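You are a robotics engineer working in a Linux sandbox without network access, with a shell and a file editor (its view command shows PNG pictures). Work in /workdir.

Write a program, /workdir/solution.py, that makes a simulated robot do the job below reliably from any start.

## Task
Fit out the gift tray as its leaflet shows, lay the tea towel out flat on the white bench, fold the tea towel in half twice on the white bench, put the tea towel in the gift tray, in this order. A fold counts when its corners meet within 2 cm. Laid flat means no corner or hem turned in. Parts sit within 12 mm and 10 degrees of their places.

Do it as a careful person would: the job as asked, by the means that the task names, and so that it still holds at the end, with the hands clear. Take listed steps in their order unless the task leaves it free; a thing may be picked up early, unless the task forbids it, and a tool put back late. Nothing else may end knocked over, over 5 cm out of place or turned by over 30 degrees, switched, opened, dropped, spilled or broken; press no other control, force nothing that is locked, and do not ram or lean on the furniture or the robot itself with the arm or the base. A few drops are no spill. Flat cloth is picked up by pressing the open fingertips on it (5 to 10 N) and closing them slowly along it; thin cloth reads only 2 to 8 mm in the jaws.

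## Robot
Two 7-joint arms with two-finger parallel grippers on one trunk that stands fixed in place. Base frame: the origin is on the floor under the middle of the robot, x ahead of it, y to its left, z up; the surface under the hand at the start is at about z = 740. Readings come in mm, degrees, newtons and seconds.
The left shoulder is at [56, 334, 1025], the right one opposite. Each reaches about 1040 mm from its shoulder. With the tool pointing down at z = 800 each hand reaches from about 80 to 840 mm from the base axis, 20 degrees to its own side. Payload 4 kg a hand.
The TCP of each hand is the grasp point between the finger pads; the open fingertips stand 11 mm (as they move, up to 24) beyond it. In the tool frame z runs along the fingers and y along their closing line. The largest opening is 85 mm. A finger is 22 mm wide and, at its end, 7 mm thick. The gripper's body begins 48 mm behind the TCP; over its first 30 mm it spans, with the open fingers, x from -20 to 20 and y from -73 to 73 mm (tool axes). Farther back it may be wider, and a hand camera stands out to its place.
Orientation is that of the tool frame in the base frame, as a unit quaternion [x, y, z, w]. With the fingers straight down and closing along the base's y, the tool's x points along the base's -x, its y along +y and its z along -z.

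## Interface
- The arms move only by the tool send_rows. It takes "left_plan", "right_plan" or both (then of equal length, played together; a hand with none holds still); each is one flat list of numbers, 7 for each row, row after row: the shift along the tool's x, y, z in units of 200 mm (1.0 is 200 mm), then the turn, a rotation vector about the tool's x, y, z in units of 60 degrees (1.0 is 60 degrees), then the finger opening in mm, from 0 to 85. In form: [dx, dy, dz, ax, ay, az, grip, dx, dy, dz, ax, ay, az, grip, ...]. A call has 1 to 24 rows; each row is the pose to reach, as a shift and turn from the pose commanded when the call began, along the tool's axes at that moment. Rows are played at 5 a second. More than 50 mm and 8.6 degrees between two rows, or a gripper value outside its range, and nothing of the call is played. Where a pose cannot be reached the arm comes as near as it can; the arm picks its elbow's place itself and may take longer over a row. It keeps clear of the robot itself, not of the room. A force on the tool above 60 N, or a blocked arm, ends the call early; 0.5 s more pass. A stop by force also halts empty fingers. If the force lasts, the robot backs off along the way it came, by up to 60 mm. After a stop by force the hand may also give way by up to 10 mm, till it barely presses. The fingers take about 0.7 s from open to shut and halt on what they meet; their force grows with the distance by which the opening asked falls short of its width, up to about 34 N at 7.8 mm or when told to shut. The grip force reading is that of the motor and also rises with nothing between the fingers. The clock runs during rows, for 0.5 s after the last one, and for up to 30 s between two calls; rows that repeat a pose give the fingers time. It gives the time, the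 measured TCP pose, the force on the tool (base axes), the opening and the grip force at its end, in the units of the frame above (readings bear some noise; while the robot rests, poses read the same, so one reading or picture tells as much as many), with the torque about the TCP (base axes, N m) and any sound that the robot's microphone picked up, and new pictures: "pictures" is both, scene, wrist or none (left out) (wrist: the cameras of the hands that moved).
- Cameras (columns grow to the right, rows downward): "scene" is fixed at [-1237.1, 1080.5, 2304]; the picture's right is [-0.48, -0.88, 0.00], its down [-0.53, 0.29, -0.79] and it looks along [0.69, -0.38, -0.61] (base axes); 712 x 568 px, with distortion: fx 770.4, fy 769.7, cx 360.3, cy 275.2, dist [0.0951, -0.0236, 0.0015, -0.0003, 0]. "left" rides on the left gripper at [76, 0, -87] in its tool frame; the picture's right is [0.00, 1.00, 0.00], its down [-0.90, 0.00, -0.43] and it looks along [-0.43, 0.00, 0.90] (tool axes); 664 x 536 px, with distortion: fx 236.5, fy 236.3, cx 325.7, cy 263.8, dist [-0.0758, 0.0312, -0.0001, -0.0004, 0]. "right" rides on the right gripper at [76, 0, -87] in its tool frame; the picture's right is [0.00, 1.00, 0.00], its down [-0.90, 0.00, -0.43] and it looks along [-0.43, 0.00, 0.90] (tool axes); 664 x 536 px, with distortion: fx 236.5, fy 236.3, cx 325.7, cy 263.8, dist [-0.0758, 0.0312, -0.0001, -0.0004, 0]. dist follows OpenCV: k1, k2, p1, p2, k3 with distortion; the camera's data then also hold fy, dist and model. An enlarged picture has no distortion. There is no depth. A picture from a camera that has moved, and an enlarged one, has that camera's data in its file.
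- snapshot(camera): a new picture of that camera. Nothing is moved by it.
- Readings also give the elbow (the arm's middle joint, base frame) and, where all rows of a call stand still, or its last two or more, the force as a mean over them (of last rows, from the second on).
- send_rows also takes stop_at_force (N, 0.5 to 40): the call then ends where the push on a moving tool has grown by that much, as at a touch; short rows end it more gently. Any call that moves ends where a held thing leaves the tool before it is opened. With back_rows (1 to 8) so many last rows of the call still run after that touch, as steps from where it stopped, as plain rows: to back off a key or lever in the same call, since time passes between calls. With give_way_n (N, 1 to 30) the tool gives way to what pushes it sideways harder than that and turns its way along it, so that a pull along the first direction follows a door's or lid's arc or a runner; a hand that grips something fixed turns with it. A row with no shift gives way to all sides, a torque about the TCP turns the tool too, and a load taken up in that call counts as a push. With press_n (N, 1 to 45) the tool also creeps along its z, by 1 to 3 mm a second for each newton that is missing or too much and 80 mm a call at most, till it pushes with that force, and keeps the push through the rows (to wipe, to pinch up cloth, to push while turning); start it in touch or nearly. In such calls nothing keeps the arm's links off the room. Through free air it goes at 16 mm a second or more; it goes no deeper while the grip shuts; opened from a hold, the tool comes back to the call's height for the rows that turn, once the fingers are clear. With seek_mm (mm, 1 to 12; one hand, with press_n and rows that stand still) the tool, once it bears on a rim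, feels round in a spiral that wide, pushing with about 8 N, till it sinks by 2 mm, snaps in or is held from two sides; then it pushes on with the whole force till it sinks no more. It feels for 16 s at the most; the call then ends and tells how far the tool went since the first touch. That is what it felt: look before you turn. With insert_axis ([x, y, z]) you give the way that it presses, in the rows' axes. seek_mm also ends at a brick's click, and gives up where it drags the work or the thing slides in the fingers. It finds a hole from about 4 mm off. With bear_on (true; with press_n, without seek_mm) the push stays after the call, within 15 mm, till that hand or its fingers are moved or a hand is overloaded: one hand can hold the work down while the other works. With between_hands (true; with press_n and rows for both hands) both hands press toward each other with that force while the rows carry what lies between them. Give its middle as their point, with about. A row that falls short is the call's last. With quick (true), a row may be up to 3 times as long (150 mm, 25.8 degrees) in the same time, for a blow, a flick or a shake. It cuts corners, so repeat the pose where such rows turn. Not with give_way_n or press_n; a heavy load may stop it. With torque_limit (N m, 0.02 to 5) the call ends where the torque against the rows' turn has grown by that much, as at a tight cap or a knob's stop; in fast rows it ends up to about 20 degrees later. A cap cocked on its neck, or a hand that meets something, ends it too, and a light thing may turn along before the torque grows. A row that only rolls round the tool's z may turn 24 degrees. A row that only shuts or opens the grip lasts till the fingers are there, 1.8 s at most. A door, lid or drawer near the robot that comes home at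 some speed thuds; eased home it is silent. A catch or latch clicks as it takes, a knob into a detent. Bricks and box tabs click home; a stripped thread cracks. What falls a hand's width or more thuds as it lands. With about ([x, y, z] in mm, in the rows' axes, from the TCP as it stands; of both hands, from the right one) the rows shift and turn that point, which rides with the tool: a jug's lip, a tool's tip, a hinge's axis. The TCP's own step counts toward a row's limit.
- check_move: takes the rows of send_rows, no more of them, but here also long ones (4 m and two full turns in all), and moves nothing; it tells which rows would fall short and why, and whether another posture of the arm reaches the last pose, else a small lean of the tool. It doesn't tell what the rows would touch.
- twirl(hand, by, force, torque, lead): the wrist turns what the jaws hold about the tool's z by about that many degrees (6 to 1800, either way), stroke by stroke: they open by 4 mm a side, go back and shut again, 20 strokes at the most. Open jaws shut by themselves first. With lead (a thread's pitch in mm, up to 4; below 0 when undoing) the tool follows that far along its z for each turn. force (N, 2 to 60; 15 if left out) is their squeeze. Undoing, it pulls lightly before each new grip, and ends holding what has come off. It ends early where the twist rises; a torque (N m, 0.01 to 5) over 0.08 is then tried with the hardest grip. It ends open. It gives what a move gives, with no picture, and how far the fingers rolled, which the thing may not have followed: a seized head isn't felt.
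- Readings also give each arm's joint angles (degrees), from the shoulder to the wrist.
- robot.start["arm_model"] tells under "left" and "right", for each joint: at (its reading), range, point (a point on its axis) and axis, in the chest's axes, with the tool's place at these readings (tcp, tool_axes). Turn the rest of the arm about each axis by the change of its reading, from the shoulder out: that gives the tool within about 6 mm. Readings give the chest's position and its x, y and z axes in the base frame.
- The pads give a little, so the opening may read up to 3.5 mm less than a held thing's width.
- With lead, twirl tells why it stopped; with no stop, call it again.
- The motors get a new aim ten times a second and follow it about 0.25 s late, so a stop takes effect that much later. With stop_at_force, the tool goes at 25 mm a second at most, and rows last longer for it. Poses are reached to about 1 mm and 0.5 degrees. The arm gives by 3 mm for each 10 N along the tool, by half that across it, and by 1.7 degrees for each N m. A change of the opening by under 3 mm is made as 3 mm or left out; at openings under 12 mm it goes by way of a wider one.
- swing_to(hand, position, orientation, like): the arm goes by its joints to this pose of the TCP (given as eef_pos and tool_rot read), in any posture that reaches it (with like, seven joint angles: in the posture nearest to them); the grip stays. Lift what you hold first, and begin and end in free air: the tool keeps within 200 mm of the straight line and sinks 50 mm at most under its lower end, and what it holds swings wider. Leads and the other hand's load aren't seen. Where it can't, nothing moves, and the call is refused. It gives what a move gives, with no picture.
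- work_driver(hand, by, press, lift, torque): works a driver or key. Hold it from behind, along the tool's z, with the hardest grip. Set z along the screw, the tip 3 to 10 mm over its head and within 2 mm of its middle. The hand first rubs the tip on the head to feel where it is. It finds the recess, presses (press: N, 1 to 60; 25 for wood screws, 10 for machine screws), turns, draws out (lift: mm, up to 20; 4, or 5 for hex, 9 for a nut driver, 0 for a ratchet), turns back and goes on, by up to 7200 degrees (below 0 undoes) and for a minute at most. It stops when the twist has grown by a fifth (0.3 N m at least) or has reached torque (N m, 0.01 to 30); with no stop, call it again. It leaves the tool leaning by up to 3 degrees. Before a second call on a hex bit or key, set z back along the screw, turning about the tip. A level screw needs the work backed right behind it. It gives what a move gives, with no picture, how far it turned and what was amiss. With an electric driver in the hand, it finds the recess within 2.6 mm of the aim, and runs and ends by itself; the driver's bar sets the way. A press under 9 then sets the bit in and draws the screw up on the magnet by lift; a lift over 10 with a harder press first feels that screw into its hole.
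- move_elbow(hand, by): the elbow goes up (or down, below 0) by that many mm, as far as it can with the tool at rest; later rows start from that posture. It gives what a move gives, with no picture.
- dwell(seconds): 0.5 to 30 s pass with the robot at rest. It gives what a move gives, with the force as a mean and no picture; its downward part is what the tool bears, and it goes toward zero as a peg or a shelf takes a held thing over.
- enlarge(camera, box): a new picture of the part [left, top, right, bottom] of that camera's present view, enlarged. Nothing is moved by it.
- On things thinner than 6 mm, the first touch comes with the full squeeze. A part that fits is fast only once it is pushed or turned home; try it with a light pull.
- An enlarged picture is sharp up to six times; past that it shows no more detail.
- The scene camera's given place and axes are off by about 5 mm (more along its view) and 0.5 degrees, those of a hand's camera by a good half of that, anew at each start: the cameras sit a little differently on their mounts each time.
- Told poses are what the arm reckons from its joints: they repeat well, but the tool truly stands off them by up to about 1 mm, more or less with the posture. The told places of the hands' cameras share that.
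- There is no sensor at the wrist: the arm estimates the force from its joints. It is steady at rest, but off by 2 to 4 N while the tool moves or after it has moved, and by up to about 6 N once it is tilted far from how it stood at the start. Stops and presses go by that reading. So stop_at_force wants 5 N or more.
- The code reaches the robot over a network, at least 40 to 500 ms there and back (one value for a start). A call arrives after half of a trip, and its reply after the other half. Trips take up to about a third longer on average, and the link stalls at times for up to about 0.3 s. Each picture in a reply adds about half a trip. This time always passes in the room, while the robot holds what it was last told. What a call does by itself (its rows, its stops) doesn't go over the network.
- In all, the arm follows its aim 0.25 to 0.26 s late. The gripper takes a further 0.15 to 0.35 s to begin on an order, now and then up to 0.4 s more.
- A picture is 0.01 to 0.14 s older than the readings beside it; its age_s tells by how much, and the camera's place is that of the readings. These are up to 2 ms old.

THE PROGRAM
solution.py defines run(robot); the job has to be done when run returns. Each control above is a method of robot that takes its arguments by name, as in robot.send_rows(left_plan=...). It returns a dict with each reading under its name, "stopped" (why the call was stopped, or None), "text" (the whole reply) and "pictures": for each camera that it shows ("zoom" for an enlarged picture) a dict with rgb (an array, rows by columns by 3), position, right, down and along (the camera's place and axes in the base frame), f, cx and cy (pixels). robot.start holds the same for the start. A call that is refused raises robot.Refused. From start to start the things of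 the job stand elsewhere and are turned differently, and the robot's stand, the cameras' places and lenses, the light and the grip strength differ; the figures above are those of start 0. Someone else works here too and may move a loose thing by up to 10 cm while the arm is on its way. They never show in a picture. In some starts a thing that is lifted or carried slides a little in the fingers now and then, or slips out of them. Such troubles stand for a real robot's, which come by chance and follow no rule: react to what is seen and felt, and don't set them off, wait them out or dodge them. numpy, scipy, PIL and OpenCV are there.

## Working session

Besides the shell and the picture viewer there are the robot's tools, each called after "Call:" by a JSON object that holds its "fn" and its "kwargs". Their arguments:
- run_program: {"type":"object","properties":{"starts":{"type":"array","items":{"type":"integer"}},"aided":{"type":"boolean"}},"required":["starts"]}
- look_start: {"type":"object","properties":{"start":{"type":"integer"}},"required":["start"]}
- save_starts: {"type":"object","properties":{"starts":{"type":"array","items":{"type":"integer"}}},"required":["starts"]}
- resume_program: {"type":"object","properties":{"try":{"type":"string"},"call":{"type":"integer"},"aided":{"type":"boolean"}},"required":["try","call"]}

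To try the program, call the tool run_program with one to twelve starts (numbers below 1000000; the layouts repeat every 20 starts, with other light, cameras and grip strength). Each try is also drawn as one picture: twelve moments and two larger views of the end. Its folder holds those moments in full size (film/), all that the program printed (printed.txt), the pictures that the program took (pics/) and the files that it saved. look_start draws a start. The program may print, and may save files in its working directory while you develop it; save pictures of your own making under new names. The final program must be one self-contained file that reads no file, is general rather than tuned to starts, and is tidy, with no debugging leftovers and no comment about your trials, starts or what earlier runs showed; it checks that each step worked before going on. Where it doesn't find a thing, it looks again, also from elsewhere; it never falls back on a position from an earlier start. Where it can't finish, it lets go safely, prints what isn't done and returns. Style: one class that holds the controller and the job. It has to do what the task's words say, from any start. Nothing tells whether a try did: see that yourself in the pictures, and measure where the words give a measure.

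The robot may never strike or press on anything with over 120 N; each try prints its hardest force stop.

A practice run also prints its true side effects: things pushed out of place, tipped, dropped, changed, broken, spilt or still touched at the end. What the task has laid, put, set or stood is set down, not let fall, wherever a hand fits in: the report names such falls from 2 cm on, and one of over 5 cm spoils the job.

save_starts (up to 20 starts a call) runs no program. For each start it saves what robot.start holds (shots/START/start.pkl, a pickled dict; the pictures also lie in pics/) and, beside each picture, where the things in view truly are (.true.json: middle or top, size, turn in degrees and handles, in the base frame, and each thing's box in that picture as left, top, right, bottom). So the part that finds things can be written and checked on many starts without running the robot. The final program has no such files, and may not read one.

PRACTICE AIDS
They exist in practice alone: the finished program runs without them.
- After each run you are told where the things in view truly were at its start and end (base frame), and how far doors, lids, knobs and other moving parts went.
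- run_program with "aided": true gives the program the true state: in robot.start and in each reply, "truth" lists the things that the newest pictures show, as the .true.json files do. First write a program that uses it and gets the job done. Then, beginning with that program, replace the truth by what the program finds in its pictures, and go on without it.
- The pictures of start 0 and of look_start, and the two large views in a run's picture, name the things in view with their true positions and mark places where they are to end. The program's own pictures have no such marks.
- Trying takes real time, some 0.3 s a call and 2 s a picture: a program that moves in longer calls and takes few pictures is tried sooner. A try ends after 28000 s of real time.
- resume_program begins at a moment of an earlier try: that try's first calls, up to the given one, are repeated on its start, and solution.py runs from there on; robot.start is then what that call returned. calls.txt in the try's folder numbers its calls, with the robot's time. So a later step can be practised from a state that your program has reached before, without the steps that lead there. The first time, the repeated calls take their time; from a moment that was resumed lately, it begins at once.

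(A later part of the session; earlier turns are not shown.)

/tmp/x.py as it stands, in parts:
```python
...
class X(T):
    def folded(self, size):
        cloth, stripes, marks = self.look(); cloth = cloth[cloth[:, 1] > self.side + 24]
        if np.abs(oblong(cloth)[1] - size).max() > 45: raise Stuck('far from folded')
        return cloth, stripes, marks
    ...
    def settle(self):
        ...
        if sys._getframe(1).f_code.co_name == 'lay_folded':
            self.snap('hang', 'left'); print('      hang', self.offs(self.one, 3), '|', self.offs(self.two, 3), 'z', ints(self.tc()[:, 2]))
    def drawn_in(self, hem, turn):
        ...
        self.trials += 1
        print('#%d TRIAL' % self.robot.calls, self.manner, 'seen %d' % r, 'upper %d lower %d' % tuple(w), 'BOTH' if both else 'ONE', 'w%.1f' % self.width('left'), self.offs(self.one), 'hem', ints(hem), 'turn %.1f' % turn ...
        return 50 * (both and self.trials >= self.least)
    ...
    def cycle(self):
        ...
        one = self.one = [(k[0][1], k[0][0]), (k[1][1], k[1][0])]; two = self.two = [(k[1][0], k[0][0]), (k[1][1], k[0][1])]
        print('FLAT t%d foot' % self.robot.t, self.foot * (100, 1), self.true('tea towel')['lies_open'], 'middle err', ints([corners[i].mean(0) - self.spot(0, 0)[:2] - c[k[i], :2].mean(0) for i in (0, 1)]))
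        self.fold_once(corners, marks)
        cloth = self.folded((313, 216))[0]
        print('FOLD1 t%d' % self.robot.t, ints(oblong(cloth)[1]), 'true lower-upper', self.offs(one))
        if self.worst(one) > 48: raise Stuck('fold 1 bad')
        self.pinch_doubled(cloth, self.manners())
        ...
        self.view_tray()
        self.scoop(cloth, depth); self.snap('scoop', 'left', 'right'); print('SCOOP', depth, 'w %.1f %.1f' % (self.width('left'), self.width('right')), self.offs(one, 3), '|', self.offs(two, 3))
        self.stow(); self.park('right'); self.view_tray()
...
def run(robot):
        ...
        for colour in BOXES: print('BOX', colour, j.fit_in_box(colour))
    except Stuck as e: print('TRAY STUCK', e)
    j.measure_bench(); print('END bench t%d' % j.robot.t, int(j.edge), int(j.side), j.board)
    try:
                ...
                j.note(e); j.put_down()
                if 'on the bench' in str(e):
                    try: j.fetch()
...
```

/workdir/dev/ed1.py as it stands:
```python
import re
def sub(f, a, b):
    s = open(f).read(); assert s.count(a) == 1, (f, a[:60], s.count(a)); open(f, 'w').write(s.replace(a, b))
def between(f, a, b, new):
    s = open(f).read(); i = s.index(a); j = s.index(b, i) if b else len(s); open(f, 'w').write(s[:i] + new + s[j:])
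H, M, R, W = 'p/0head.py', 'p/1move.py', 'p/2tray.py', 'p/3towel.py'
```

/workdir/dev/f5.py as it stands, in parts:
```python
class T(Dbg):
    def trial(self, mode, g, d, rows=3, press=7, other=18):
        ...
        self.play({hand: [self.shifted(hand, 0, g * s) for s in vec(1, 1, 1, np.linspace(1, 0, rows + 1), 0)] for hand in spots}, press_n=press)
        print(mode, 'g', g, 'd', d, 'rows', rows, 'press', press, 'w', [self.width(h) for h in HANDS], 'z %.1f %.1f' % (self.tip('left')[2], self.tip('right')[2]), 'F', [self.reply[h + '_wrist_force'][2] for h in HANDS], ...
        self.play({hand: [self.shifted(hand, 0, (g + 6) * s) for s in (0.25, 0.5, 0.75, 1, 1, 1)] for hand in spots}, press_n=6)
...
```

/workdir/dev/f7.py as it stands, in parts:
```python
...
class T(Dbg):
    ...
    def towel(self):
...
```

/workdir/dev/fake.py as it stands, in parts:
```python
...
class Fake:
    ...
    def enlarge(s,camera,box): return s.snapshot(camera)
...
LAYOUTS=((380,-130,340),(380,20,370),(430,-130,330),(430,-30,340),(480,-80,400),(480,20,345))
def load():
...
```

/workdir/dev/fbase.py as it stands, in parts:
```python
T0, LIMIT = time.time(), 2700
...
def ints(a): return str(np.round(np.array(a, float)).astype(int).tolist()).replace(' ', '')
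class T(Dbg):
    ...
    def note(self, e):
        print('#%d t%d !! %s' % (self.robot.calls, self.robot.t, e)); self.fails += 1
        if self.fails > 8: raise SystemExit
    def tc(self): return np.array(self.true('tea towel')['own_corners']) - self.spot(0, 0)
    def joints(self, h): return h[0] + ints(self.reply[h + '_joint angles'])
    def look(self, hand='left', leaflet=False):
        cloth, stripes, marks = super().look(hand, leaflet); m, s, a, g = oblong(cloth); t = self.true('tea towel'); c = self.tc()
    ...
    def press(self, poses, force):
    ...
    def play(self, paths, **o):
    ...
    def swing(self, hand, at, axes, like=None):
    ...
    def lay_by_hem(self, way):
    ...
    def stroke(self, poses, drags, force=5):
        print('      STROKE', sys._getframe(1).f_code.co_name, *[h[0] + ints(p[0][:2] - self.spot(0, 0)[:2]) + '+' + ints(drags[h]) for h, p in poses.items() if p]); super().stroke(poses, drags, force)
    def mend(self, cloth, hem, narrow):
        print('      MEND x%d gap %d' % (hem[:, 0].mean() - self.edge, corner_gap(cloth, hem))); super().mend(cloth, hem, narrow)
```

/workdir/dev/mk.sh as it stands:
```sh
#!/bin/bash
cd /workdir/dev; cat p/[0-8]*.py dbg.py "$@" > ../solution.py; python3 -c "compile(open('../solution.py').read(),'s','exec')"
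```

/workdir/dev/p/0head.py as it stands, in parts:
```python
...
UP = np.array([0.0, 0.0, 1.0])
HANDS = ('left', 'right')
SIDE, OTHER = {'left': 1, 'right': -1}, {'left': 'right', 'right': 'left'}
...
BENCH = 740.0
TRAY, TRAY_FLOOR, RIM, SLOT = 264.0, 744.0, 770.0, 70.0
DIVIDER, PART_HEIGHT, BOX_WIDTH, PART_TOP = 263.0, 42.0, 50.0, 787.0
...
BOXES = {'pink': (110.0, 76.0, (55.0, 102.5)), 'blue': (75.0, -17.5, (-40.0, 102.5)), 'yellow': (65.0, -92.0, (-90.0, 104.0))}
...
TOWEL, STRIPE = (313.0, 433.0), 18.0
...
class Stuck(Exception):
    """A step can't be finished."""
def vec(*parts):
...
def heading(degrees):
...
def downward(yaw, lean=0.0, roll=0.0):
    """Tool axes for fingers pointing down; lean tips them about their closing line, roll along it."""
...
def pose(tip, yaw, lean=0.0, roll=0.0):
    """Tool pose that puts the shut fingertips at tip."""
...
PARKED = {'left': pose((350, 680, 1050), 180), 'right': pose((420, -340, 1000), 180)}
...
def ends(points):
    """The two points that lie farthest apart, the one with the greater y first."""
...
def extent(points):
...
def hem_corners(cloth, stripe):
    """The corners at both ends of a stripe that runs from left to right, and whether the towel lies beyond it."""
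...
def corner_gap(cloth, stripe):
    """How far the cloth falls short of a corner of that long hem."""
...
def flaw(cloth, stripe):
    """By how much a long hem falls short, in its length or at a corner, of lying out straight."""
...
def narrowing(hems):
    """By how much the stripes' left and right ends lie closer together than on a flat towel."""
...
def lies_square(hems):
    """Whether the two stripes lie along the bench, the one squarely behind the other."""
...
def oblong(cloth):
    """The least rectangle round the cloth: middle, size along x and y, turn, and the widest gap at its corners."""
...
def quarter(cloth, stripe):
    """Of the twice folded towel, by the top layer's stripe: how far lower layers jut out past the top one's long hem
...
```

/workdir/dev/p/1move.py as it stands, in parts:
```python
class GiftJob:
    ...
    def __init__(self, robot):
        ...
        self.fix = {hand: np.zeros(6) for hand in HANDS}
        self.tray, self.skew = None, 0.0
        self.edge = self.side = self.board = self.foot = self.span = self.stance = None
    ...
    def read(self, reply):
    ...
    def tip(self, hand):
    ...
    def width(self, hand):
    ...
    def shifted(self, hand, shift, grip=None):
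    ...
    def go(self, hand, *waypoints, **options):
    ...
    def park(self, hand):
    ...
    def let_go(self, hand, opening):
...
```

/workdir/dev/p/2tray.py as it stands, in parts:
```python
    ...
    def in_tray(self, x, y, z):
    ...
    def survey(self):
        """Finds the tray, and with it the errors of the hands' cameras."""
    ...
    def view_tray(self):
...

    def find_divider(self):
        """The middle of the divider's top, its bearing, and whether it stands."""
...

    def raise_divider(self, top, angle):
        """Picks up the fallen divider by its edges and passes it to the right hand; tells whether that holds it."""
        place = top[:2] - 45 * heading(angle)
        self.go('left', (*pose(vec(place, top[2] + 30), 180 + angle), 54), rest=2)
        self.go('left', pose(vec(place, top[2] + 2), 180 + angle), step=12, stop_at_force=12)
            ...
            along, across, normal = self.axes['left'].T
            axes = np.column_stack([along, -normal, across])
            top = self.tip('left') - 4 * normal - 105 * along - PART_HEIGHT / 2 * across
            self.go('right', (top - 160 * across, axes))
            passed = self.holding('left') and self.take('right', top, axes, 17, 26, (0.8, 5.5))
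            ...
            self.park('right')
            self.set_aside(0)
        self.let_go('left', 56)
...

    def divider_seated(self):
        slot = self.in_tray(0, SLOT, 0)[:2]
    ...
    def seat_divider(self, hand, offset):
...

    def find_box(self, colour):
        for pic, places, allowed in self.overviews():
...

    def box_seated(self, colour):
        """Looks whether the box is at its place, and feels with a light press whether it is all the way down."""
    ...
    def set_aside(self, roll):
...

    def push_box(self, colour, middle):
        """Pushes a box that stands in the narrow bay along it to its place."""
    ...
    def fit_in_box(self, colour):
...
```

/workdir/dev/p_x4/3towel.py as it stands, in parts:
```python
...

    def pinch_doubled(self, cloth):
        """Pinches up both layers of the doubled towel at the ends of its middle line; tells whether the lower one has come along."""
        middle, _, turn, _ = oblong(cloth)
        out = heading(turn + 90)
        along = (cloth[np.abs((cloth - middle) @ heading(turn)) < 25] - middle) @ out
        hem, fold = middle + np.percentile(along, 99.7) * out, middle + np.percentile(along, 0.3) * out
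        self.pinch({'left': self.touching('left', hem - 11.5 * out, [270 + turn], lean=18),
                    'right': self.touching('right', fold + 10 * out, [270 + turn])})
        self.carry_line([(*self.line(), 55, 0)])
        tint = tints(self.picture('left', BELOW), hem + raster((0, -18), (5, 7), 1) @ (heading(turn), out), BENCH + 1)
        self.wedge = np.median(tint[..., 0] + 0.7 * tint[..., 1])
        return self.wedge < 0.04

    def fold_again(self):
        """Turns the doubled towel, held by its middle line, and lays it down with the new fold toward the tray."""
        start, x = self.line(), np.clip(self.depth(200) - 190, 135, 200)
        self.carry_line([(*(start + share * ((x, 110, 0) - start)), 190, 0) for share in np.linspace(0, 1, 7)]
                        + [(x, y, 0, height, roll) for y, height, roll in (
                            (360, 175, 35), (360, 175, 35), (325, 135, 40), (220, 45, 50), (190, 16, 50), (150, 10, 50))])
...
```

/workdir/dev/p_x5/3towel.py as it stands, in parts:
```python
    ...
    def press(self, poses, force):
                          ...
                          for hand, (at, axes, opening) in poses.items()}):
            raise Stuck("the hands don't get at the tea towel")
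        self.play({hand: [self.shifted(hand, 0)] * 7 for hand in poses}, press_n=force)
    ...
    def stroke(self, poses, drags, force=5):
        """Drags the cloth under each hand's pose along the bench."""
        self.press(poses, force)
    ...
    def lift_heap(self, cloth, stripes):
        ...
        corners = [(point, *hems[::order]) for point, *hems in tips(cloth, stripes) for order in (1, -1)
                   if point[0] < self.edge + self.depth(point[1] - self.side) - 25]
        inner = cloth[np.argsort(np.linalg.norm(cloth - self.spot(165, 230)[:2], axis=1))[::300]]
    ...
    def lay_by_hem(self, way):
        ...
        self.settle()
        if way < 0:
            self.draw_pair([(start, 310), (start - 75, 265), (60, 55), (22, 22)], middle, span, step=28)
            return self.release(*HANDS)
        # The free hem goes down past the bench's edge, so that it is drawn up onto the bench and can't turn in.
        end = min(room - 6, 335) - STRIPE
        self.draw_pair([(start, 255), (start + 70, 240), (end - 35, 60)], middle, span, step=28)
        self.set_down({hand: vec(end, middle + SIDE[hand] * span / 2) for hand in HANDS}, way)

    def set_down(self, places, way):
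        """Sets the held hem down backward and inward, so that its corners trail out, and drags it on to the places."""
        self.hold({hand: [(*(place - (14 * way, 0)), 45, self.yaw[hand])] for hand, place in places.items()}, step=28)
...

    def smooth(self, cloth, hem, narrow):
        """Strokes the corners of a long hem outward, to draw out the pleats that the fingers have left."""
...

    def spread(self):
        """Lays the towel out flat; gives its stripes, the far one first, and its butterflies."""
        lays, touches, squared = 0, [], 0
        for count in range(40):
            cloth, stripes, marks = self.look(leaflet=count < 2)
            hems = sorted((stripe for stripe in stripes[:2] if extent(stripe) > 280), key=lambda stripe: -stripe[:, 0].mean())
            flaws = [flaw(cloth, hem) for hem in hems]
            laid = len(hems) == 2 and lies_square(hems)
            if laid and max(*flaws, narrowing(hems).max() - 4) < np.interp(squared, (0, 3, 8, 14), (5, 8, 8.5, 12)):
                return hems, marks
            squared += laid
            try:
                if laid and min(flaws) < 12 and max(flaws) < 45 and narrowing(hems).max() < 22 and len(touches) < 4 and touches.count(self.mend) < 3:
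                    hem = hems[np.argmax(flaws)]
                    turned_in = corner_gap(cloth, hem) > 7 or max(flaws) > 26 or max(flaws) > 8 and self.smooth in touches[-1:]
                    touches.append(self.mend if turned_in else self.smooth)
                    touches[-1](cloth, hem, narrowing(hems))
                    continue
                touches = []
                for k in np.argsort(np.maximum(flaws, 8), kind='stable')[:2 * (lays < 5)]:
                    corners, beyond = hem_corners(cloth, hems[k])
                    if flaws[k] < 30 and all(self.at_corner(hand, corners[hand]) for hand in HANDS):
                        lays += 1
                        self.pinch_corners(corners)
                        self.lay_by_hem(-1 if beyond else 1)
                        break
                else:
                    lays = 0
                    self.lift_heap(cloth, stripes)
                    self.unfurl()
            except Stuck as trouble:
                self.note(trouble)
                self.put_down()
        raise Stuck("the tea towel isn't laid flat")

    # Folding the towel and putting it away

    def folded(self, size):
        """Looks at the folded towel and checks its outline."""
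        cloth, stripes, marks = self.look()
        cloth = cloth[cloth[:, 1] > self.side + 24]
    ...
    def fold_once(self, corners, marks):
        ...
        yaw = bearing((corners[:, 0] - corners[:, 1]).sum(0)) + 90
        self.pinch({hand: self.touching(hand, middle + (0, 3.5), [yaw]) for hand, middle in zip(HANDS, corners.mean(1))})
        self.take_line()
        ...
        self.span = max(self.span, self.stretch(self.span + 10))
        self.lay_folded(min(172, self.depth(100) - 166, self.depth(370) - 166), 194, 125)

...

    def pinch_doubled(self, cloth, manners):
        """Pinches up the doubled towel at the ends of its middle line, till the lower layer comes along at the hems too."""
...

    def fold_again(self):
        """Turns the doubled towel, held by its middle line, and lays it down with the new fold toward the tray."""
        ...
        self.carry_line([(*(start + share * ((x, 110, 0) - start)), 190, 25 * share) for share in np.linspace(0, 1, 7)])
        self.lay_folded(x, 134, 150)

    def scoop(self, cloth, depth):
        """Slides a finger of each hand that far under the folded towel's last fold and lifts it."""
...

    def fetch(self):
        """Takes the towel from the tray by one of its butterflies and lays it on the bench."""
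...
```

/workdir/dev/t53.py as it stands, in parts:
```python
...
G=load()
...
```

```bash
cd /workdir/dev; cat > /tmp/e.py <<'E'
from ed1 import *
sub(R, '''        place = top[:2] - 45 * heading(angle)
''', '''        aside = (top[:2] - self.tray) @ heading(self.skew + 90)
        off_wall = aside - np.sign(aside) * TRAY / 2
        if abs(off_wall) < 42:
            drag = (np.sign(off_wall) * 48 - off_wall) * heading(self.skew + 90)
            self.stroke({'left': (*pose(top, 180 + angle), 0)}, {'left': drag})
            return False
        place = top[:2] - 45 * heading(angle)
''')
sub(W, 'raise Stuck("the hands don\'t get at the tea towel")', 'raise Stuck("the hands don\'t get down to the bench")')
sub(W, '''"""Drags the cloth under each hand's pose along the bench."""''', '''"""Drags what lies under each hand's pose along the bench."""''')
sub(W, '''                   if point[0] < self.edge + self.depth(point[1] - self.side) - 25]''',
       '''                   if point[0] < self.edge + min(self.depth(point[1] - self.side) - 25, 270)]''')
sub(W, '''    def look(self, hand''', '''    def make_room(self):
        """Nudges back the end of the leaflet that leaves too little room for the flat towel."""
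        y = 70 if self.foot[0] > 0 else 330
        start = self.spot(self.depth(y) - 30, y, 14)
        self.go('left', (*pose(start + 90 * UP, 180), 0), pose(start, 180), rest=1)
        self.go('left', self.shifted('left', vec(25 + min(332 - self.depth(y), 48), 0, 0)), step=8, stop_at_force=15)
        self.go('left', self.shifted('left', vec(-25, 0, 15)), self.shifted('left', vec(-25, 0, 100)))

    def look(self, hand''')
between(W, "        if way < 0:\n            self.draw_pair", "    def set_down", '''        if way < 0:
            end, path = 26, [(start, 310), (start - 75, 265), (61, 60)]
        else:
            # The free hem goes down past the bench's edge, so that it is drawn up onto the bench and can't turn in.
            end = min(room - 6, 335) - STRIPE
            path = [(start, 255), (start + 70, 240), (end - 35, 60)]
        self.draw_pair(path, middle, span, step=28)
        self.set_down({hand: vec(end, middle + SIDE[hand] * span / 2) for hand in HANDS}, way)

''')
between(W, "    def mend(", "    def smooth(", "")
between(W, "    def spread(", "    # Folding the towel", '''    def spread(self):
        """Lays the towel out flat; gives its stripes, the far one first, and its butterflies."""
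        lays, strokes, squared, nudged = 0, [], 0, False
        for count in range(40):
            cloth, stripes, marks = self.look(leaflet=count < 2 or nudged)
            hems = sorted((stripe for stripe in stripes[:2] if extent(stripe) > 280), key=lambda stripe: -stripe[:, 0].mean())
            flaws = [flaw(cloth, hem) for hem in hems]
            laid = len(hems) == 2 and lies_square(hems)
            if laid and max(*flaws, narrowing(hems).max() - 4) < np.interp(squared, (0, 3, 8, 14), (5, 8, 8.5, 12)):
                return hems, marks
            squared += laid
            nudged = count > 0 and not self.room_made and min(self.depth(0), self.depth(TOWEL[1])) < 318
            if nudged:
                self.room_made = True
                self.make_room()
                continue
            try:
                if laid and narrowing(hems).max() < 22 and len(strokes) < 4:
                    pleated = [flaws[k] < 50 and corner_gap(cloth, hems[k]) <= 7 for k in (0, 1)]
                    k = np.argmax(flaws) if all(pleated) else 0
                    if (all(pleated) or pleated[0] and flaws[0] > 8) and all(flaws[k] < was - 2 for hem, was in strokes if hem == k):
                        strokes.append((k, flaws[k]))
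                        self.smooth(cloth, hems[k], narrowing(hems))
                        continue
                strokes = []
                for k in np.argsort(np.maximum(flaws, 8), kind='stable')[:2 * (lays < 6)]:
                    corners, beyond = hem_corners(cloth, hems[k])
                    if flaws[k] < 30 and all(self.at_corner(hand, corners[hand]) for hand in HANDS):
                        lays += 1
                        self.pinch_corners(corners)
                        self.lay_by_hem(-1 if beyond else 1)
                        break
                else:
                    lays = 0
                    self.lift_heap(cloth, stripes)
                    self.unfurl()
            except Stuck as trouble:
                self.note(trouble)
                self.put_down()
        raise Stuck("the tea towel isn't laid flat")

''')
sub(M, "self.tray, self.skew = None, 0.0", "self.tray, self.skew, self.room_made = None, 0.0, False")
sub(W, "self.touching(hand, middle + (0, 3.5), [yaw]) for hand, middle in zip(HANDS, corners.mean(1))})", "self.touching(hand, middle, [yaw]) for hand, middle in zip(HANDS, corners.mean(1))}, 11)")
sub(W, "- 166), 194, 125)", "- 166), 200, 125)")
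sub(W, "self.lay_folded(x, 134, 150)", "self.lay_folded(x, 150, 150)")
between(W, "    def pinch_doubled(", "    def fold_again(", '''    def pinch_doubled(self, cloth):
        """Pinches up the doubled towel at the ends of its middle line, till the lower layer comes along at the hems too."""
        middle, _, turn, _ = oblong(cloth)
        out = heading(turn + 90)
        along = (cloth[np.abs((cloth - middle) @ heading(turn)) < 25] - middle) @ out
        hem, fold = middle + np.percentile(along, 99.7) * out, middle + np.percentile(along, 0.3) * out
        poses = {'right': self.touching('right', fold + 10 * out, [270 + turn])}
        for inset, force in ((20, 11), (23, 15), (14, 11), (20, 15)):
            touch = self.touching('left', hem - inset * out, [270 + turn], 50, 18)
            self.pinch(dict(poses, left=touch), force)
            if self.drawn_in(hem, turn) > 22 and self.width('left') < 7.5:
                return self.take_line()
            self.go('left', (touch[0] - 3 * touch[1][:, 2], touch[1]))
            self.play({'left': [self.shifted('left', 0, opening) for opening in (0, 0, 0, 12, 25, 38, 50, 50, 50)]}, press_n=4)
            poses = {}
        raise Stuck("the doubled tea towel's lower layer doesn't come along")

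''')
between(W, "    def scoop(", "    def fetch(", '''    def grip_fold(self, cloth, depth, pinned, roll, force):
        """Holds the folded towel down that far from its last fold with one finger of each hand; the other turns the fold up."""
        middle, _, turn, _ = oblong(cloth)
        along, out, opening, poses = heading(turn), heading(turn + 90), depth + 12, {}
        for hand in HANDS:
            place = middle + SIDE[hand] * 86 * along
            fold = np.percentile((cloth[np.abs((cloth - place) @ along) < 14] - place) @ out, 0.5)
            poses[hand] = (*pose(vec(place + (fold + depth - opening / 2) * out, BENCH + 9), 180 + turn, 0, roll), opening)
        self.press(poses, force)
        shares = vec(np.linspace(0, 1, 8)[1:], 1, 1)
        self.play({hand: [self.shifted(hand, self.axes[hand][:, 1] * pinned * min(share * opening, opening - 8) / 2, opening * (1 - share))
                          for share in shares] for hand in HANDS}, press_n=force)
        self.take_line(roll)

    def lift_fold(self):
        self.carry_line([(*self.line(), 25, 7), (*(self.line() + (0, 45, 0)), 85, 10)])

    def leave_fold(self, brush):
        across = vec(heading(self.line()[2] + 90), 0)
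        rows = (((0, 0, 20), (0, 0, 20), (8, 1, 20), (16, 3, 20), (20, 8, 20), (26, 20, 20), (32, 35, 20), (32, 65, 20), (25, 95, 20)) if brush else
                ((0, 0, 0), (4, 0, 16), (8, 0, 24), (12, 0, 32), (12, 0, 32), (12, 10, 32), (12, 35, 32), (12, 65, 32), (12, 95, 32)))
        self.play({hand: [self.shifted(hand, z * UP - y * across, opening) for y, z, opening in rows] for hand in HANDS})

    def stow(self, depth):
        """Draws the folded towel over the boxes into the tray's wide bay."""
        end = depth - 114
        self.carry_line([(*self.line(), 230, 15)] + [
            (*(self.in_tray(0, y, 0) - self.spot(0, 0))[:2], self.skew, height, roll)
            for y, height, roll in ((215, 230, 15), (185, 158, 15), (95, 160, 15), (20, 118, 10), (end + 43, 55, 3), (end, 15, 0))])

''')
E
PYTHONPATH=. python3 /tmp/e.py
python3 - <<'E'
s=open('/workdir/dev/fbase.py').read(); i=s.index('    def mend('); open('/workdir/dev/fbase.py','w').write(s[:i]+'''    def make_room(self):
        print('      MAKE ROOM', self.foot * (100, 1)); super().make_room()
''')
E
cat t53.py; cat fake.py | head -80
```

```text
from fake import *
import itertools
G=load()
def marks(j,c,n=5): return [j.spot(c[0]+dx,c[1]+dy)[:2] for dx in (-80,0,80) for dy in (160,80,0,-80,-160)[:n]]
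for n,((tx,ty,depth),keep) in enumerate(itertools.product(LAYOUTS+((380,-130,400),(380,-30,400),(430,-30,318),(380,20,340)),HANDS[:1])):
    r=Fake(); j=G['X'](r); j.rng=np.random.default_rng(0)
    j.tray=vec(tx,ty); j.edge,j.side,j.board,j.foot=tx-199,ty+135,470,vec(0,depth)
    for h in HANDS: j.swing(h,*PARKED[h])
    r.truth=[dict(name='tea towel',centre=[0,0,0],own_corners=[[530,260,1040],[500,0,1200],[560,0,1100],[530,0,1350]],lies_open=.3,top_z=0,tilt=0,yaw=0)]; j.robot.take(dict(truth=r.truth))
    ap=(299,370) if keep=='right' else (299,205)
    tri=np.array([(70,35),(70,535),ap]); pts=raster((200,300),(200,290),2).reshape(-1,2); pts=pts[[cv2.pointPolygonTest(np.float32(tri),tuple(map(float,p)),False)>0 for p in pts[:]]]
    k=vec(70,35) if keep=='right' else vec(70,535); d=unit(k-ap); nn=heading(bearing(d)+90); nn*=-np.sign(nn[0])
    st=np.array([ap+d*s+nn*(18+w) for s in range(0,400,2) for w in (-3,0,3)])
    O=j.spot(0,0)[:2]; X=min(depth-160,184)
    def half(l,far=True):
        c,s=flat(j,(X,245)); s[far]=rect(j,(X+(138.5 if far else -138.5),245),(6,l)); return c,s
    q=[(rect(j,(200,260),(150,150)),[]),(pts+O,[st+O]),flat(j,(160,240),l=405),half(400),half(415),half(400,False),flat(j,(X,245))]
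    x1=min(172,depth-166); x2=np.clip(depth-190,135,200); stage=[0]
    def look(hand='left',leaflet=False):
        if hand=='left' and not j.holding('right'): j.park('right')
        j.go(hand,(*reaching(hand,j.spot(159,225-70*(hand=='right'),330-40*(hand=='right')),180),85)); 
        f=sys._getframe(1); who=f.f_code.co_name
        if who=='bring_in_reach': return None,None,marks(j,(X,245+j.drag))
        if who=='folded':
            stage[0]+=1
            if stage[0]>1: return rect(j,(x2,215),(216,156)),[rect(j,(x2,275),(216,6))],[]
            return rect(j,(x1,220),(313,220)),[rect(j,(x1+k*138,210),(6,226)) for k in (-1,1)],marks(j,(x1,90),2)
        return (*(q.pop(0) if len(q)>1 else q[0]),marks(j,(X,245)))
    j.look=look; j.measure_bench=lambda:0; j.view_tray=lambda:0; j.survey=lambda:0; j.fetch=lambda:0
    def picture(hand,box=None): return dict(position=j.at[hand]+j.axes[hand]@CAMERA)
    j.picture=picture; G['tints']=lambda *a:np.zeros((3,3,3))
    di=[0,50]; j.drawn_in=lambda *a:di.pop(0); j.worst=lambda o:20
    def ht(pic,place,way,lm):
        h='left' if way>0 else 'right'; z=j.tip(h)[2]-(380 if h=='left' else 470); return vec(place,z) if z<1077 else None
    G['hanging_tip']=ht
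    def note(e): print('NOTE',e)
    j.note=note
    j.lowest_point=lambda h:G['GiftJob'].lowest_point(j,h)
    st0=j.stroke
    def st1(p,d,force=5): j.drag=list(d.values())[0][1]; st0(p,d,force)
    j.stroke=st1
    gaps={}; ups={}; play=j.play
    def pl(paths,**o):
        if len(paths)==2:
            for (a,A,_),(b,B,_) in zip(paths['left'],paths['right']):
                s=np.linspace(100,310,8)[:,None]; g=np.linalg.norm((a-s*A[:,2])[:,None]-(b-s*B[:,2]),axis=-1).min(); w=r.where()
                if g<165: gaps[w]=int(min(gaps.get(w,999),g))
                U=SHOULDER['left']+np.linspace(0,1,20)[:,None]*posture('left',a,A)[1]; g=np.linalg.norm(U[:,None]-(b-np.linspace(60,310,14)[:,None]*B[:,2]),axis=-1).min()
                if g<125: ups[w]=int(min(ups.get(w,999),g))
        return play(paths,**o)
    j.play=pl
    try: j.cycle()
    except G['Stuck'] as e: print('STUCK',e)
    print(tx,ty,depth,keep,int(r.r['t']),len(q),*[(k,v) for k,v in r.bad.items() if 'lowest' not in k[0] and 'look' not in k[0]],gaps,'UP',ups)
"""Ideal robot that follows rows; reports poses that the arm model finds hard."""
import sys,pickle,os,numpy as np
from caps import *
START=pickle.load(open('/workdir/shots/0/start.pkl','rb'))
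class Fake:
    class Refused(Exception): pass
    def __init__(s):
        s.start=dict(START); s.r={k:v for k,v in START.items()}; s.r['stopped']=None; s.r['pictures']={}; s.r['t']=0; s.bad={}; s.truth=[]
        s.r['right_elbow']=[0,0,2000]; s.r['left_joint angles']=s.r['right_joint angles']=[0,20,0,0,0,0,0]
    def where(s):
        f=sys._getframe(2); n=[]
        while f: n.append((f.f_code.co_name,f.f_lineno)); f=f.f_back
        n=[a for a in n if a[0] not in ('call','play','move','go','hold','traced','<module>','<listcomp>','<dictcomp>','draw_pair','press','pinch','release','nip','stroke','st1','pl','bear','carry_line','where')]
        return '%s:%d'%n[0]
    def send_rows(s,**k):
        for h in HANDS:
            if h+'_plan' not in k: continue
            rows=np.reshape(k[h+'_plan'],(-1,7)); at=vec(s.r[h+'_eef_pos']); R=Rotation.from_quat(s.r[h+'_tool_rot']).as_matrix(); pa,pR=at,R; q=3 if k.get('quick') else 1
            assert len(rows)<=24
            for r in rows:
                a,A=at+R@r[:3]*200,R@turned(r[3:6]*60)
                assert np.linalg.norm(a-pa)<=50*q and np.degrees(Rotation.from_matrix(pR.T@A).magnitude())<=8.6*q and 0<=r[6]<=85,(s.where(),a-pa,r[6]); pa,pR=a,A
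                v,tw=strain(h,a,A,704),twist(h,a,A)
                if v>15 or abs(tw)>150 or a[2]<745: key=(s.where(),h[0]); s.bad[key]=max(s.bad.get(key,(0,)),(int(v),int(tw),a.astype(int).tolist()))
            s.r[h+'_eef_pos'],s.r[h+'_tool_rot'],s.r[h+'_grip_width']=a,Rotation.from_matrix(A).as_quat(),max(r[6],2.5)
        s.r['t']+=len(rows)/5+0.8
        return dict(s.r)
    def swing_to(s,hand,position,orientation,like=None): s.r[hand+'_eef_pos'],s.r[hand+'_tool_rot']=position,orientation; return dict(s.r)
    def dwell(s,seconds): s.r['t']+=seconds; return dict(s.r)
    def move_elbow(s,**k): return dict(s.r)
    def snapshot(s,camera): return dict(s.r,truth=[dict(t) for t in s.truth],pictures={})
    def enlarge(s,camera,box): return s.snapshot(camera)
def rect(j,c,size,a=0):
    g=raster((0,0),np.array(size)/2,2).reshape(-1,2); return j.spot(*c)[:2]+g[:,:1]*heading(a)+g[:,1:]*heading(a+90)
def flat(j,c,a=0,l=433): return rect(j,c,(313,l),a),[rect(j,np.array(c)+k*138.5*heading(a),(6,l),a) for k in (-1,1)]
LAYOUTS=((380,-130,340),(380,20,370),(430,-130,330),(430,-30,340),(480,-80,400),(480,20,345))
def load():
    os.chdir('/tmp'); G={}; exec(open('/workdir/solution.py').read(),G); G['print']=lambda *a:None; return G
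```

```bash
cd /workdir/dev; cat > g5.py <<'E'
LIMIT = 3500
trace('find_divider', 'raise_divider', 'divider_seated', 'find_box', 'take', 'box_seated', 'push_box', 'set_aside')
class X(T):
    spoil = ()
    def carry(self, hand, z, x, y):
        if 'div' in self.spoil:
            self.spoil.remove('div'); here = self.tip(hand)
            self.go(hand, self.shifted(hand, UP * (850 - here[2])))
            self.go(hand, pose(vec(here[0], [here[1] - 95, here[1] - 95, self.tray[1] - 20, self.tray[1] + 175][self.rng.integers(4)], 850), 180 + self.rng.uniform(-4, 4), 0, self.rng.choice((-12, 12))))
            self.let_go(hand, 30); return False
        if 'blue' in self.spoil and x == -40:
            self.spoil.remove('blue')
            if super().carry(hand, 855, 0, -68): self.set_aside(-58)
            self.let_go('left', 58); return False
        return super().carry(hand, z, x, y)
    def lower_box(self, colour):
        if colour in self.spoil:
            self.spoil.remove(colour); self.go('left', pose(self.in_tray(30, 102.5, 828), 180 + self.skew), pose(self.in_tray(30, 102.5, 790), 180 + self.skew), step=12, stop_at_force=12); return
        super().lower_box(colour)
    def folded(self, size):
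        cloth, stripes, marks = self.look(); cloth = cloth[cloth[:, 1] > self.side + 24]
        if np.abs(oblong(cloth)[1] - size).max() > 50: raise Stuck('far from folded')
        return cloth, stripes, marks
    def snap(self, tag, *hands):
        for h in hands: self.robot.tag = tag; self.robot.enlarge(camera=h, box=[226, 200, 426, 350])
    def offs(self, order, n=2):
        c = self.tc(); return ' '.join(ints(c[a, :n] - c[b, :n]) for a, b in order)
    def worst(self, order):
        c = self.tc(); return max(np.linalg.norm(c[a] - c[b]) for a, b in order)
    def stack(self, n=2):
        c = self.tc(); return ints(c[self.layers[1:], :n] - c[self.layers[0], :n])
    def drawn_in(self, hem, turn):
        r = super().drawn_in(hem, turn); c = self.tc(); w = [np.linalg.norm(c[a] - c[b]) for a, b in self.two]; both = w[1] < w[0] + 22 and w[1] < 292
        print('#%d TRIAL' % self.robot.calls, 'seen %d' % r, 'upper %d lower %d' % tuple(w), 'BOTH' if both else 'ONE', 'w%.1f' % self.width('left'), self.offs(self.one))
        return r
    def report(self, tag, cloth, stripes):
        print(tag, '#%d t%d' % (self.robot.calls, self.robot.t), 'worst %d' % self.worst(self.one + self.two), 'stack', self.stack(), 'z', ints(self.tc()[self.layers, 2]), 'top %d' % (self.true('tea towel')['top_z'] - 740), 'size', ints(oblong(cloth)[1]), 'quarter', ints(quarter(cloth, stripes[0])))
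    def grip_it(self, cloth):
        self.v = ((26, 1, 7, 8), (40, 1, 7, 8), (34, 0, 7, 8), (30, 1, 18, 8), (30, 1, 7, 16))[self.rng.integers(5)]; self.brush = int(self.rng.integers(3) == 0)
        self.grip_fold(cloth, *self.v); self.snap('shut', 'right')
        print('#%d GRIP' % self.robot.calls, self.v, 'z %.1f %.1f' % tuple(self.z.values()), 'w %.1f %.1f' % (self.width('left'), self.width('right')), self.stack(), 'moved', ints(self.tc()[self.layers[0], :2] - self.was))
        self.lift_fold()
    def cycle(self):
        hems, marks = self.spread(); corners = np.array([ends(hem) for hem in hems]); c = self.tc()
        k = [[np.argmin(np.linalg.norm(c[:, :2] + self.spot(0, 0)[:2] - p, axis=1)) for p in row] for row in corners]   # [far, near][left, right]
        one = self.one = [(k[0][1], k[0][0]), (k[1][1], k[1][0])]; two = self.two = [(k[1][0], k[0][0]), (k[1][1], k[0][1])]
        print('FLAT t%d foot' % self.robot.t, self.foot * (100, 1), self.true('tea towel')['lies_open'], 'middle err', ints([corners[i].mean(0) - self.spot(0, 0)[:2] - c[k[i], :2].mean(0) for i in (0, 1)]))
        self.fold_once(corners, marks)
        cloth = self.folded((313, 216))[0]
        print('FOLD1 t%d' % self.robot.t, ints(oblong(cloth)[1]), 'true', self.offs(one))
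        if self.worst(one) > 48: raise Stuck('fold 1 bad')
        self.layers = [k[0][0], k[0][1], k[1][1], k[1][0]]
        self.pinch_doubled(cloth)
        self.fold_again(); cloth, stripes, _ = self.folded((216, 156)); self.report('FOLD2', cloth, stripes)
        x = np.clip(self.depth(200) - 190, 135, 200)
        for n in range(1 if self.full else 9):
            self.was = self.tc()[self.layers[0], :2]; self.grip_it(cloth); hang = 156 - self.v[0]
            self.carry_line([(x, 330, 0, hang + 50, 15), (x, 410, 0, hang + 32, 15)]); self.settle(); self.snap('hang', 'right', 'left')
            print('      hang w %.1f %.1f' % (self.width('left'), self.width('right')), self.stack(3), 'length %d' % (self.over('left')[2] - self.tc()[self.layers[0], 2]))
            self.carry_line([(x, 295, 0, hang - 10, 15), (x, 193, 0, 50, 3), (x, 150, 0, 11, 0)]); self.leave_fold(self.brush)
            cloth, stripes, _ = self.folded((216, 156)); self.report('RELAID brush%d' % self.brush, cloth, stripes)
            if self.worst(one + two) > 55: raise Stuck('worn')
        if not self.full: return
        self.view_tray(); self.was = self.tc()[self.layers[0], :2]; self.grip_it(cloth)
        self.stow(self.v[0]); self.leave_fold(self.brush); self.park('right'); self.view_tray()
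        print('STOWED brush%d t%d' % (self.brush, self.robot.t), 'worst %d' % self.worst(one + two), 'stack', self.stack(), ints(self.tc()[self.layers] + self.spot(0, 0) - vec(self.tray, 744)), self.true('tea towel')['top_z'])
        if time.time() - T0 > LIMIT - 600: raise SystemExit
        self.fetch()
def run(robot):
    j = X(robot); j.rng = np.random.default_rng(int(j.at['left'][0] * 10))
    j.survey(); j.full = bool(j.tray[1] < -105 or j.tray[1] > -5)
    if j.full:
        j.spoil = ['div', 'pink', 'blue']
        for step in [j.fit_in_divider] + [lambda c=c: j.fit_in_box(c) for c in BOXES]:
            try: step()
            except Stuck as e: print('TRAY STUCK', e); j.let_go('left', 70); j.park('right')
            except Exception:
                import traceback; print(traceback.format_exc()[-800:]); j.let_go('left', 70); j.park('right')
    j.measure_bench(); print('END bench t%d' % j.robot.t, int(j.edge), int(j.side), j.board)
    try:
        while True:
            try: j.cycle()
            except Stuck as e:
                j.note(e); j.put_down()
                if 'on the bench' in str(e):
                    try: j.fetch()
                    except Stuck as e: j.note(e); j.put_down()
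            except Exception:
                import traceback; j.note(traceback.format_exc()[-600:]); j.put_down()
    except SystemExit: pass
E
sed -i 's/if self.fails > 8: raise SystemExit/if self.fails > 14: raise SystemExit/' fbase.py
cat fbase.py g5.py > /tmp/x.py; ./mk.sh /tmp/x.py
cat > t61.py <<'E'
src=open('/workdir/dev/t53.py').read()
src=src.replace("j.worst=lambda o:20","j.worst=lambda o:20; j.full=n%2; j.z=dict(a=0,b=0)").replace("di=[0,50]","di=[0,50,50]")
exec(src)
# tray recoveries
for tx,ty,depth in LAYOUTS:
    r=Fake(); j=G['GiftJob'](r); j.tray=vec(tx,ty)
    for h in HANDS: j.swing(h,*PARKED[h])
    j.holding=lambda h:True; 
    for top,a in ((vec(tx,ty+300,743),5),(vec(tx,ty+160,743),0),(vec(tx,ty-20,747),0),(vec(tx+30,ty+680,749),-10)):
        j.raise_divider(top,a)
    j.go('right',pose(j.in_tray(60,135,915),180,0,45)); j.carry('right',850,60,70); j.seat_divider('right',60); j.let_go('right',16); j.park('right')
    j.go('left',pose((tx,ty+600,775),200)); j.carry('left',855,0,-68); j.set_aside(-58); j.let_go('left',50); j.push_box('blue',j.in_tray(-45,104,786))
    j.edge,j.side,j.board,j.foot=tx-199,ty+135,470,vec(.17,272); j.make_room()
    print(tx,ty,r.bad)
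E
python3 t61.py; python3 - <<'E'
import pickle,glob,json
for s in range(20):
    t={x['name']:x for x in json.load(open(glob.glob('/workdir/shots/%d/pics/*scene.true.json'%s)[0]))} if False else None
E
for s in 80 81 82 83 85 86 89 90 92 95 96 97; do echo -n "$s: "; grep -m1 '^END' ../runs/053_start$s/log.txt; done; ls /workdir/shots/0 /workdir/shots/0/pics
```

```text
380 -130 340 left 567 1 (('unfurl:1230', 'l'), (24, -34, [399, 357, 1083])) {} UP {'fold_once:1308': 108, 'cycle:1572': 119, 'cycle:1574': 122}
380 20 370 left 398 1 (('unfurl:1230', 'l'), (21, -46, [398, 432, 1083])) {} UP {'bring_in_reach:1292': 97, 'fold_once:1308': 85, 'fold_once:1310': 99, 'lay_folded:1298': 100, 'lay_folded:1300': 109, 'grip_fold:1352': 113}
430 -130 330 left 569 1 (('unfurl:1230', 'l'), (17, -40, [432, 367, 1119])) {} UP {}
430 -30 340 left 397 1 (('unfurl:1230', 'l'), (16, -50, [437, 409, 1142])) {} UP {'bring_in_reach:1292': 119, 'fold_once:1308': 117}
480 -80 400 left 574 1 {} UP {'fold_once:1308': 110}
480 20 345 left 401 1 {} UP {}
380 -130 400 left 566 1 (('unfurl:1230', 'l'), (24, -34, [399, 357, 1083])) {} UP {'fold_once:1308': 93, 'fold_once:1310': 122, 'lay_folded:1298': 123}
380 -30 400 left 393 1 (('unfurl:1230', 'l'), (22, -42, [398, 407, 1083])) {} UP {'bring_in_reach:1292': 98, 'fold_once:1308': 81, 'fold_once:1310': 96, 'lay_folded:1298': 107, 'lay_folded:1300': 117}
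430 -30 318 left 600 1 (('unfurl:1230', 'l'), (16, -50, [437, 409, 1142])) {} UP {'bring_in_reach:1292': 100, 'fold_once:1308': 105, 'fold_once:1310': 113}
380 20 340 left 398 1 (('unfurl:1230', 'l'), (21, -46, [398, 432, 1083])) {} UP {'bring_in_reach:1292': 98, 'fold_once:1308': 99, 'fold_once:1310': 107, 'lay_folded:1298': 111, 'lay_folded:1300': 117, 'grip_fold:1352': 99, 'lift_fold:1359': 119, 'cycle:1574': 113, 'leave_fold:1365': 118, 'stow:1370': 121}
80: END bench t129 232 56 484.00000000000006
81: END bench t198 183 2 486.0
82: END bench t253 180 104 468.0
83: END bench t327 182 155 470.0
85: END bench t198 282 58 473.99999999999994
86: END bench t212 181 3 484.0
89: END bench t210 182 153 476.0
90: END bench t388 182 105 444.0
92: END bench t236 233 5 482.0
95: END bench t196 280 154 490.0
96: END bench t208 232 104 486.0
97: END bench t194 233 4 486.0
/workdir/shots/0:
pics
start.pkl

/workdir/shots/0/pics:
000_left.json
000_left.png
000_left.true.json
000_right.json
000_right.png
000_right.true.json
000_scene.json
000_scene.png
000_scene.true.jsonTraceback (most recent call last):
  File "/workdir/dev/t61.py", line 11, in <module>
    j.go('right',pose(j.in_tray(60,135,915),180,0,45)); j.carry('right',850,60,70); j.seat_divider('right',60); j.let_go('right',16); j.park('right')
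    ~~~~^^^^^^^^^^^^^^^^^^^^^^^^^^^^^^^^^^^^^^^^^^^^^^
  File "<string>", line 599, in go
  File "<string>", line 596, in move
  File "<string>", line 566, in play
  File "/workdir/dev/fake.py", line 24, in send_rows
    if v>15 or abs(tw)>150 or a[2]<745: key=(s.where(),h[0]); s.bad[key]=max(s.bad.get(key,(0,)),(int(v),int(tw),a.astype(int).tolist()))
                                             ~~~~~~~^^
  File "/workdir/dev/fake.py", line 14, in where
    return '%s:%d'%n[0]
                   ~^^^
IndexError: list index out of range
```

```bash
cd /workdir/dev; sed -i "s/return '%s:%d'%n\[0\]/return '%s:%d'%(n+[('top',0)])[0]/" fake.py; python3 t61.py | tail -6; python3 - <<'E'
import json
for s in range(20):
    T={}
    for c in ('scene','left','right'):
        J=json.load(open('/workdir/shots/%d/pics/000_%s.true.json'%(s,c))); J=J if isinstance(J,list) else J.get('things',J)
        T.update({x['name']:x for x in J if 'centre' in x})
    print(s,T['gift tray']['centre'][:2],'leaflet',T['gift set leaflet']['centre'][:2],T['gift set leaflet']['yaw'])
E
```

```text
380 -130 {('raise_divider:758', 'r'): (275, -69, [230, 135, 774]), ('take:717', 'r'): (241, -68, [230, 110, 800]), ('take:718', 'r'): (155, -65, [230, 51, 859]), ('take:719', 'r'): (126, -64, [230, 27, 883]), ('travel:619', 'l'): (15, 24, [338, 204, 1008]), ('top:0', 'r'): (147, -57, [280, 17, 894])}
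380 20 {('raise_divider:758', 'r'): (391, -74, [230, 285, 774]), ('take:717', 'r'): (356, -73, [230, 260, 800]), ('take:718', 'r'): (275, -72, [230, 201, 859]), ('take:719', 'r'): (243, -71, [230, 177, 883]), ('top:0', 'r'): (221, -70, [238, 175, 885])}
430 -130 {('raise_divider:758', 'r'): (277, -64, [280, 135, 774]), ('take:717', 'r'): (242, -63, [280, 110, 800]), ('take:718', 'r'): (161, -60, [280, 51, 859]), ('take:719', 'r'): (133, -58, [280, 27, 883]), ('top:0', 'r'): (137, -52, [330, 17, 894])}
430 -30 {('raise_divider:758', 'r'): (356, -68, [280, 235, 774]), ('take:717', 'r'): (321, -67, [280, 210, 800]), ('take:718', 'r'): (241, -65, [280, 151, 859]), ('take:719', 'r'): (209, -64, [280, 127, 883]), ('top:0', 'r'): (190, -63, [288, 125, 885])}
480 -80 {('raise_divider:758', 'r'): (325, -62, [330, 185, 774]), ('take:717', 'r'): (290, -61, [330, 160, 800]), ('take:718', 'r'): (210, -57, [330, 101, 859]), ('take:719', 'r'): (178, -56, [330, 77, 883]), ('top:0', 'r'): (163, -55, [338, 75, 885])}
480 20 {('raise_divider:758', 'r'): (405, -66, [330, 285, 774]), ('take:717', 'r'): (371, -65, [330, 260, 800]), ('take:718', 'r'): (291, -63, [330, 201, 859]), ('take:719', 'r'): (259, -61, [330, 177, 883]), ('top:0', 'r'): (240, -61, [338, 175, 885])}
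0 [430.0, -80.0] leaflet [752.0, 215.0] -77.0
1 [380.0, -130.0] leaflet [674.0, 243.0] -102.0Traceback (most recent call last):
  File "<stdin>", line 7, in <module>
KeyError: 'gift set leaflet'
```

```bash
cd /workdir/dev; cat > /tmp/e.py <<'E'
from ed1 import *
sub(R, '''            axes = np.column_stack([along, -normal, across])
            top = self.tip('left') - 4 * normal - 105 * along - PART_HEIGHT / 2 * across
            self.go('right', (top - 160 * across, axes))''', '''            axes = np.column_stack([along, normal, -across])
            top = self.tip('left') - 4 * normal + 105 * along + PART_HEIGHT / 2 * across
            self.go('right', (top + 160 * across, axes))''')
sub(W, "self.axes[hand][:, 1] * pinned", "-self.axes[hand][:, 1] * pinned")
sub(W, "(*pose(start + 90 * UP, 180), 0), pose(start, 180), rest=1)", "(*pose(start + 90 * UP, 180, -28), 0), pose(start, 180, -28), rest=1)")
sub('g5.py', "self.snap('shut', 'right')", "self.snap('shut', 'left')")
sub('g5.py', "self.snap('hang', 'right', 'left')", "self.snap('hang', 'left')")
E
PYTHONPATH=. python3 /tmp/e.py; cat fbase.py g5.py > /tmp/x.py; ./mk.sh /tmp/x.py; python3 t61.py | tail -6; python3 - <<'E'
from caps import *
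A=downward(180,0,7); print(A, downward(180,-28)[:,2], downward(180,0,-58)[:,2])
import json
for s in range(20):
    T={}
    for c in ('scene','left','right'):
        J=json.load(open('/workdir/shots/%d/pics/000_%s.true.json'%(s,c))); J=J if isinstance(J,list) else J.get('things',J)
        T.update({x['name']:x for x in J if 'centre' in x})
    l=T.get('gift set leaflet',dict(centre=[0,0],yaw=0))
    print(s,T['gift tray']['centre'][:2],'leaflet',l['centre'][:2],l['yaw'],end=' | ')
E
```

```text
380 -130 {('travel:619', 'l'): (15, 24, [338, 204, 1008])}
380 20 {('make_room:931', 'l'): (41, 16, [423, 225, 774]), ('make_room:932', 'l'): (35, 15, [431, 225, 774])}
430 -130 {}
430 -30 {}
480 -80 {}
480 20 {}
[[ 1.  -0.  -0. ]
 [-0.  -1.   0.1]
 [-0.  -0.1 -1. ]] [ 0.5 -0.  -0.9] [-0.  -0.8 -0.5]
0 [430.0, -80.0] leaflet [752.0, 215.0] -77.0 | 1 [380.0, -130.0] leaflet [674.0, 243.0] -102.0 | 2 [380.0, -30.0] leaflet [0, 0] 0 | 3 [380.0, 20.0] leaflet [683.0, 383.0] -98.0 | 4 [430.0, -80.0] leaflet [716.0, 154.0] -95.0 | 5 [480.0, -80.0] leaflet [805.0, 221.0] -99.0 | 6 [380.0, -130.0] leaflet [681.0, 163.0] -74.0 | 7 [380.0, -130.0] leaflet [665.0, 109.0] -90.0 | 8 [430.0, -130.0] leaflet [681.0, 237.0] -87.0 | 9 [380.0, 20.0] leaflet [658.0, 377.0] -98.0 | 10 [380.0, -30.0] leaflet [669.0, 287.0] -78.0 | 11 [480.0, -80.0] leaflet [805.0, 112.0] -87.0 | 12 [430.0, -130.0] leaflet [712.0, 171.0] -98.0 | 13 [430.0, -130.0] leaflet [750.0, 177.0] -82.0 | 14 [380.0, -130.0] leaflet [685.0, 143.0] -95.0 | 15 [480.0, 20.0] leaflet [0, 0] 0 | 16 [430.0, -30.0] leaflet [660.0, 361.0] -91.0 | 17 [430.0, -130.0] leaflet [746.0, 218.0] -104.0 | 18 [380.0, -130.0] leaflet [662.0, 79.0] -91.0 | 19 [380.0, -30.0] leaflet [677.0, 318.0] -89.0 | 
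```

```bash
cd /workdir/dev; sed -i 's/j.full = bool(j.tray\[1\] < -105 or j.tray\[1\] > -5)/j.full = bool(j.tray[1] < -105)/; s/^LIMIT = 3500/LIMIT = 3300/' g5.py; cat fbase.py g5.py > /tmp/x.py; ./mk.sh /tmp/x.py; python3 -m pyflakes ../solution.py 2>/dev/null | head
```

```text
(no output)
```

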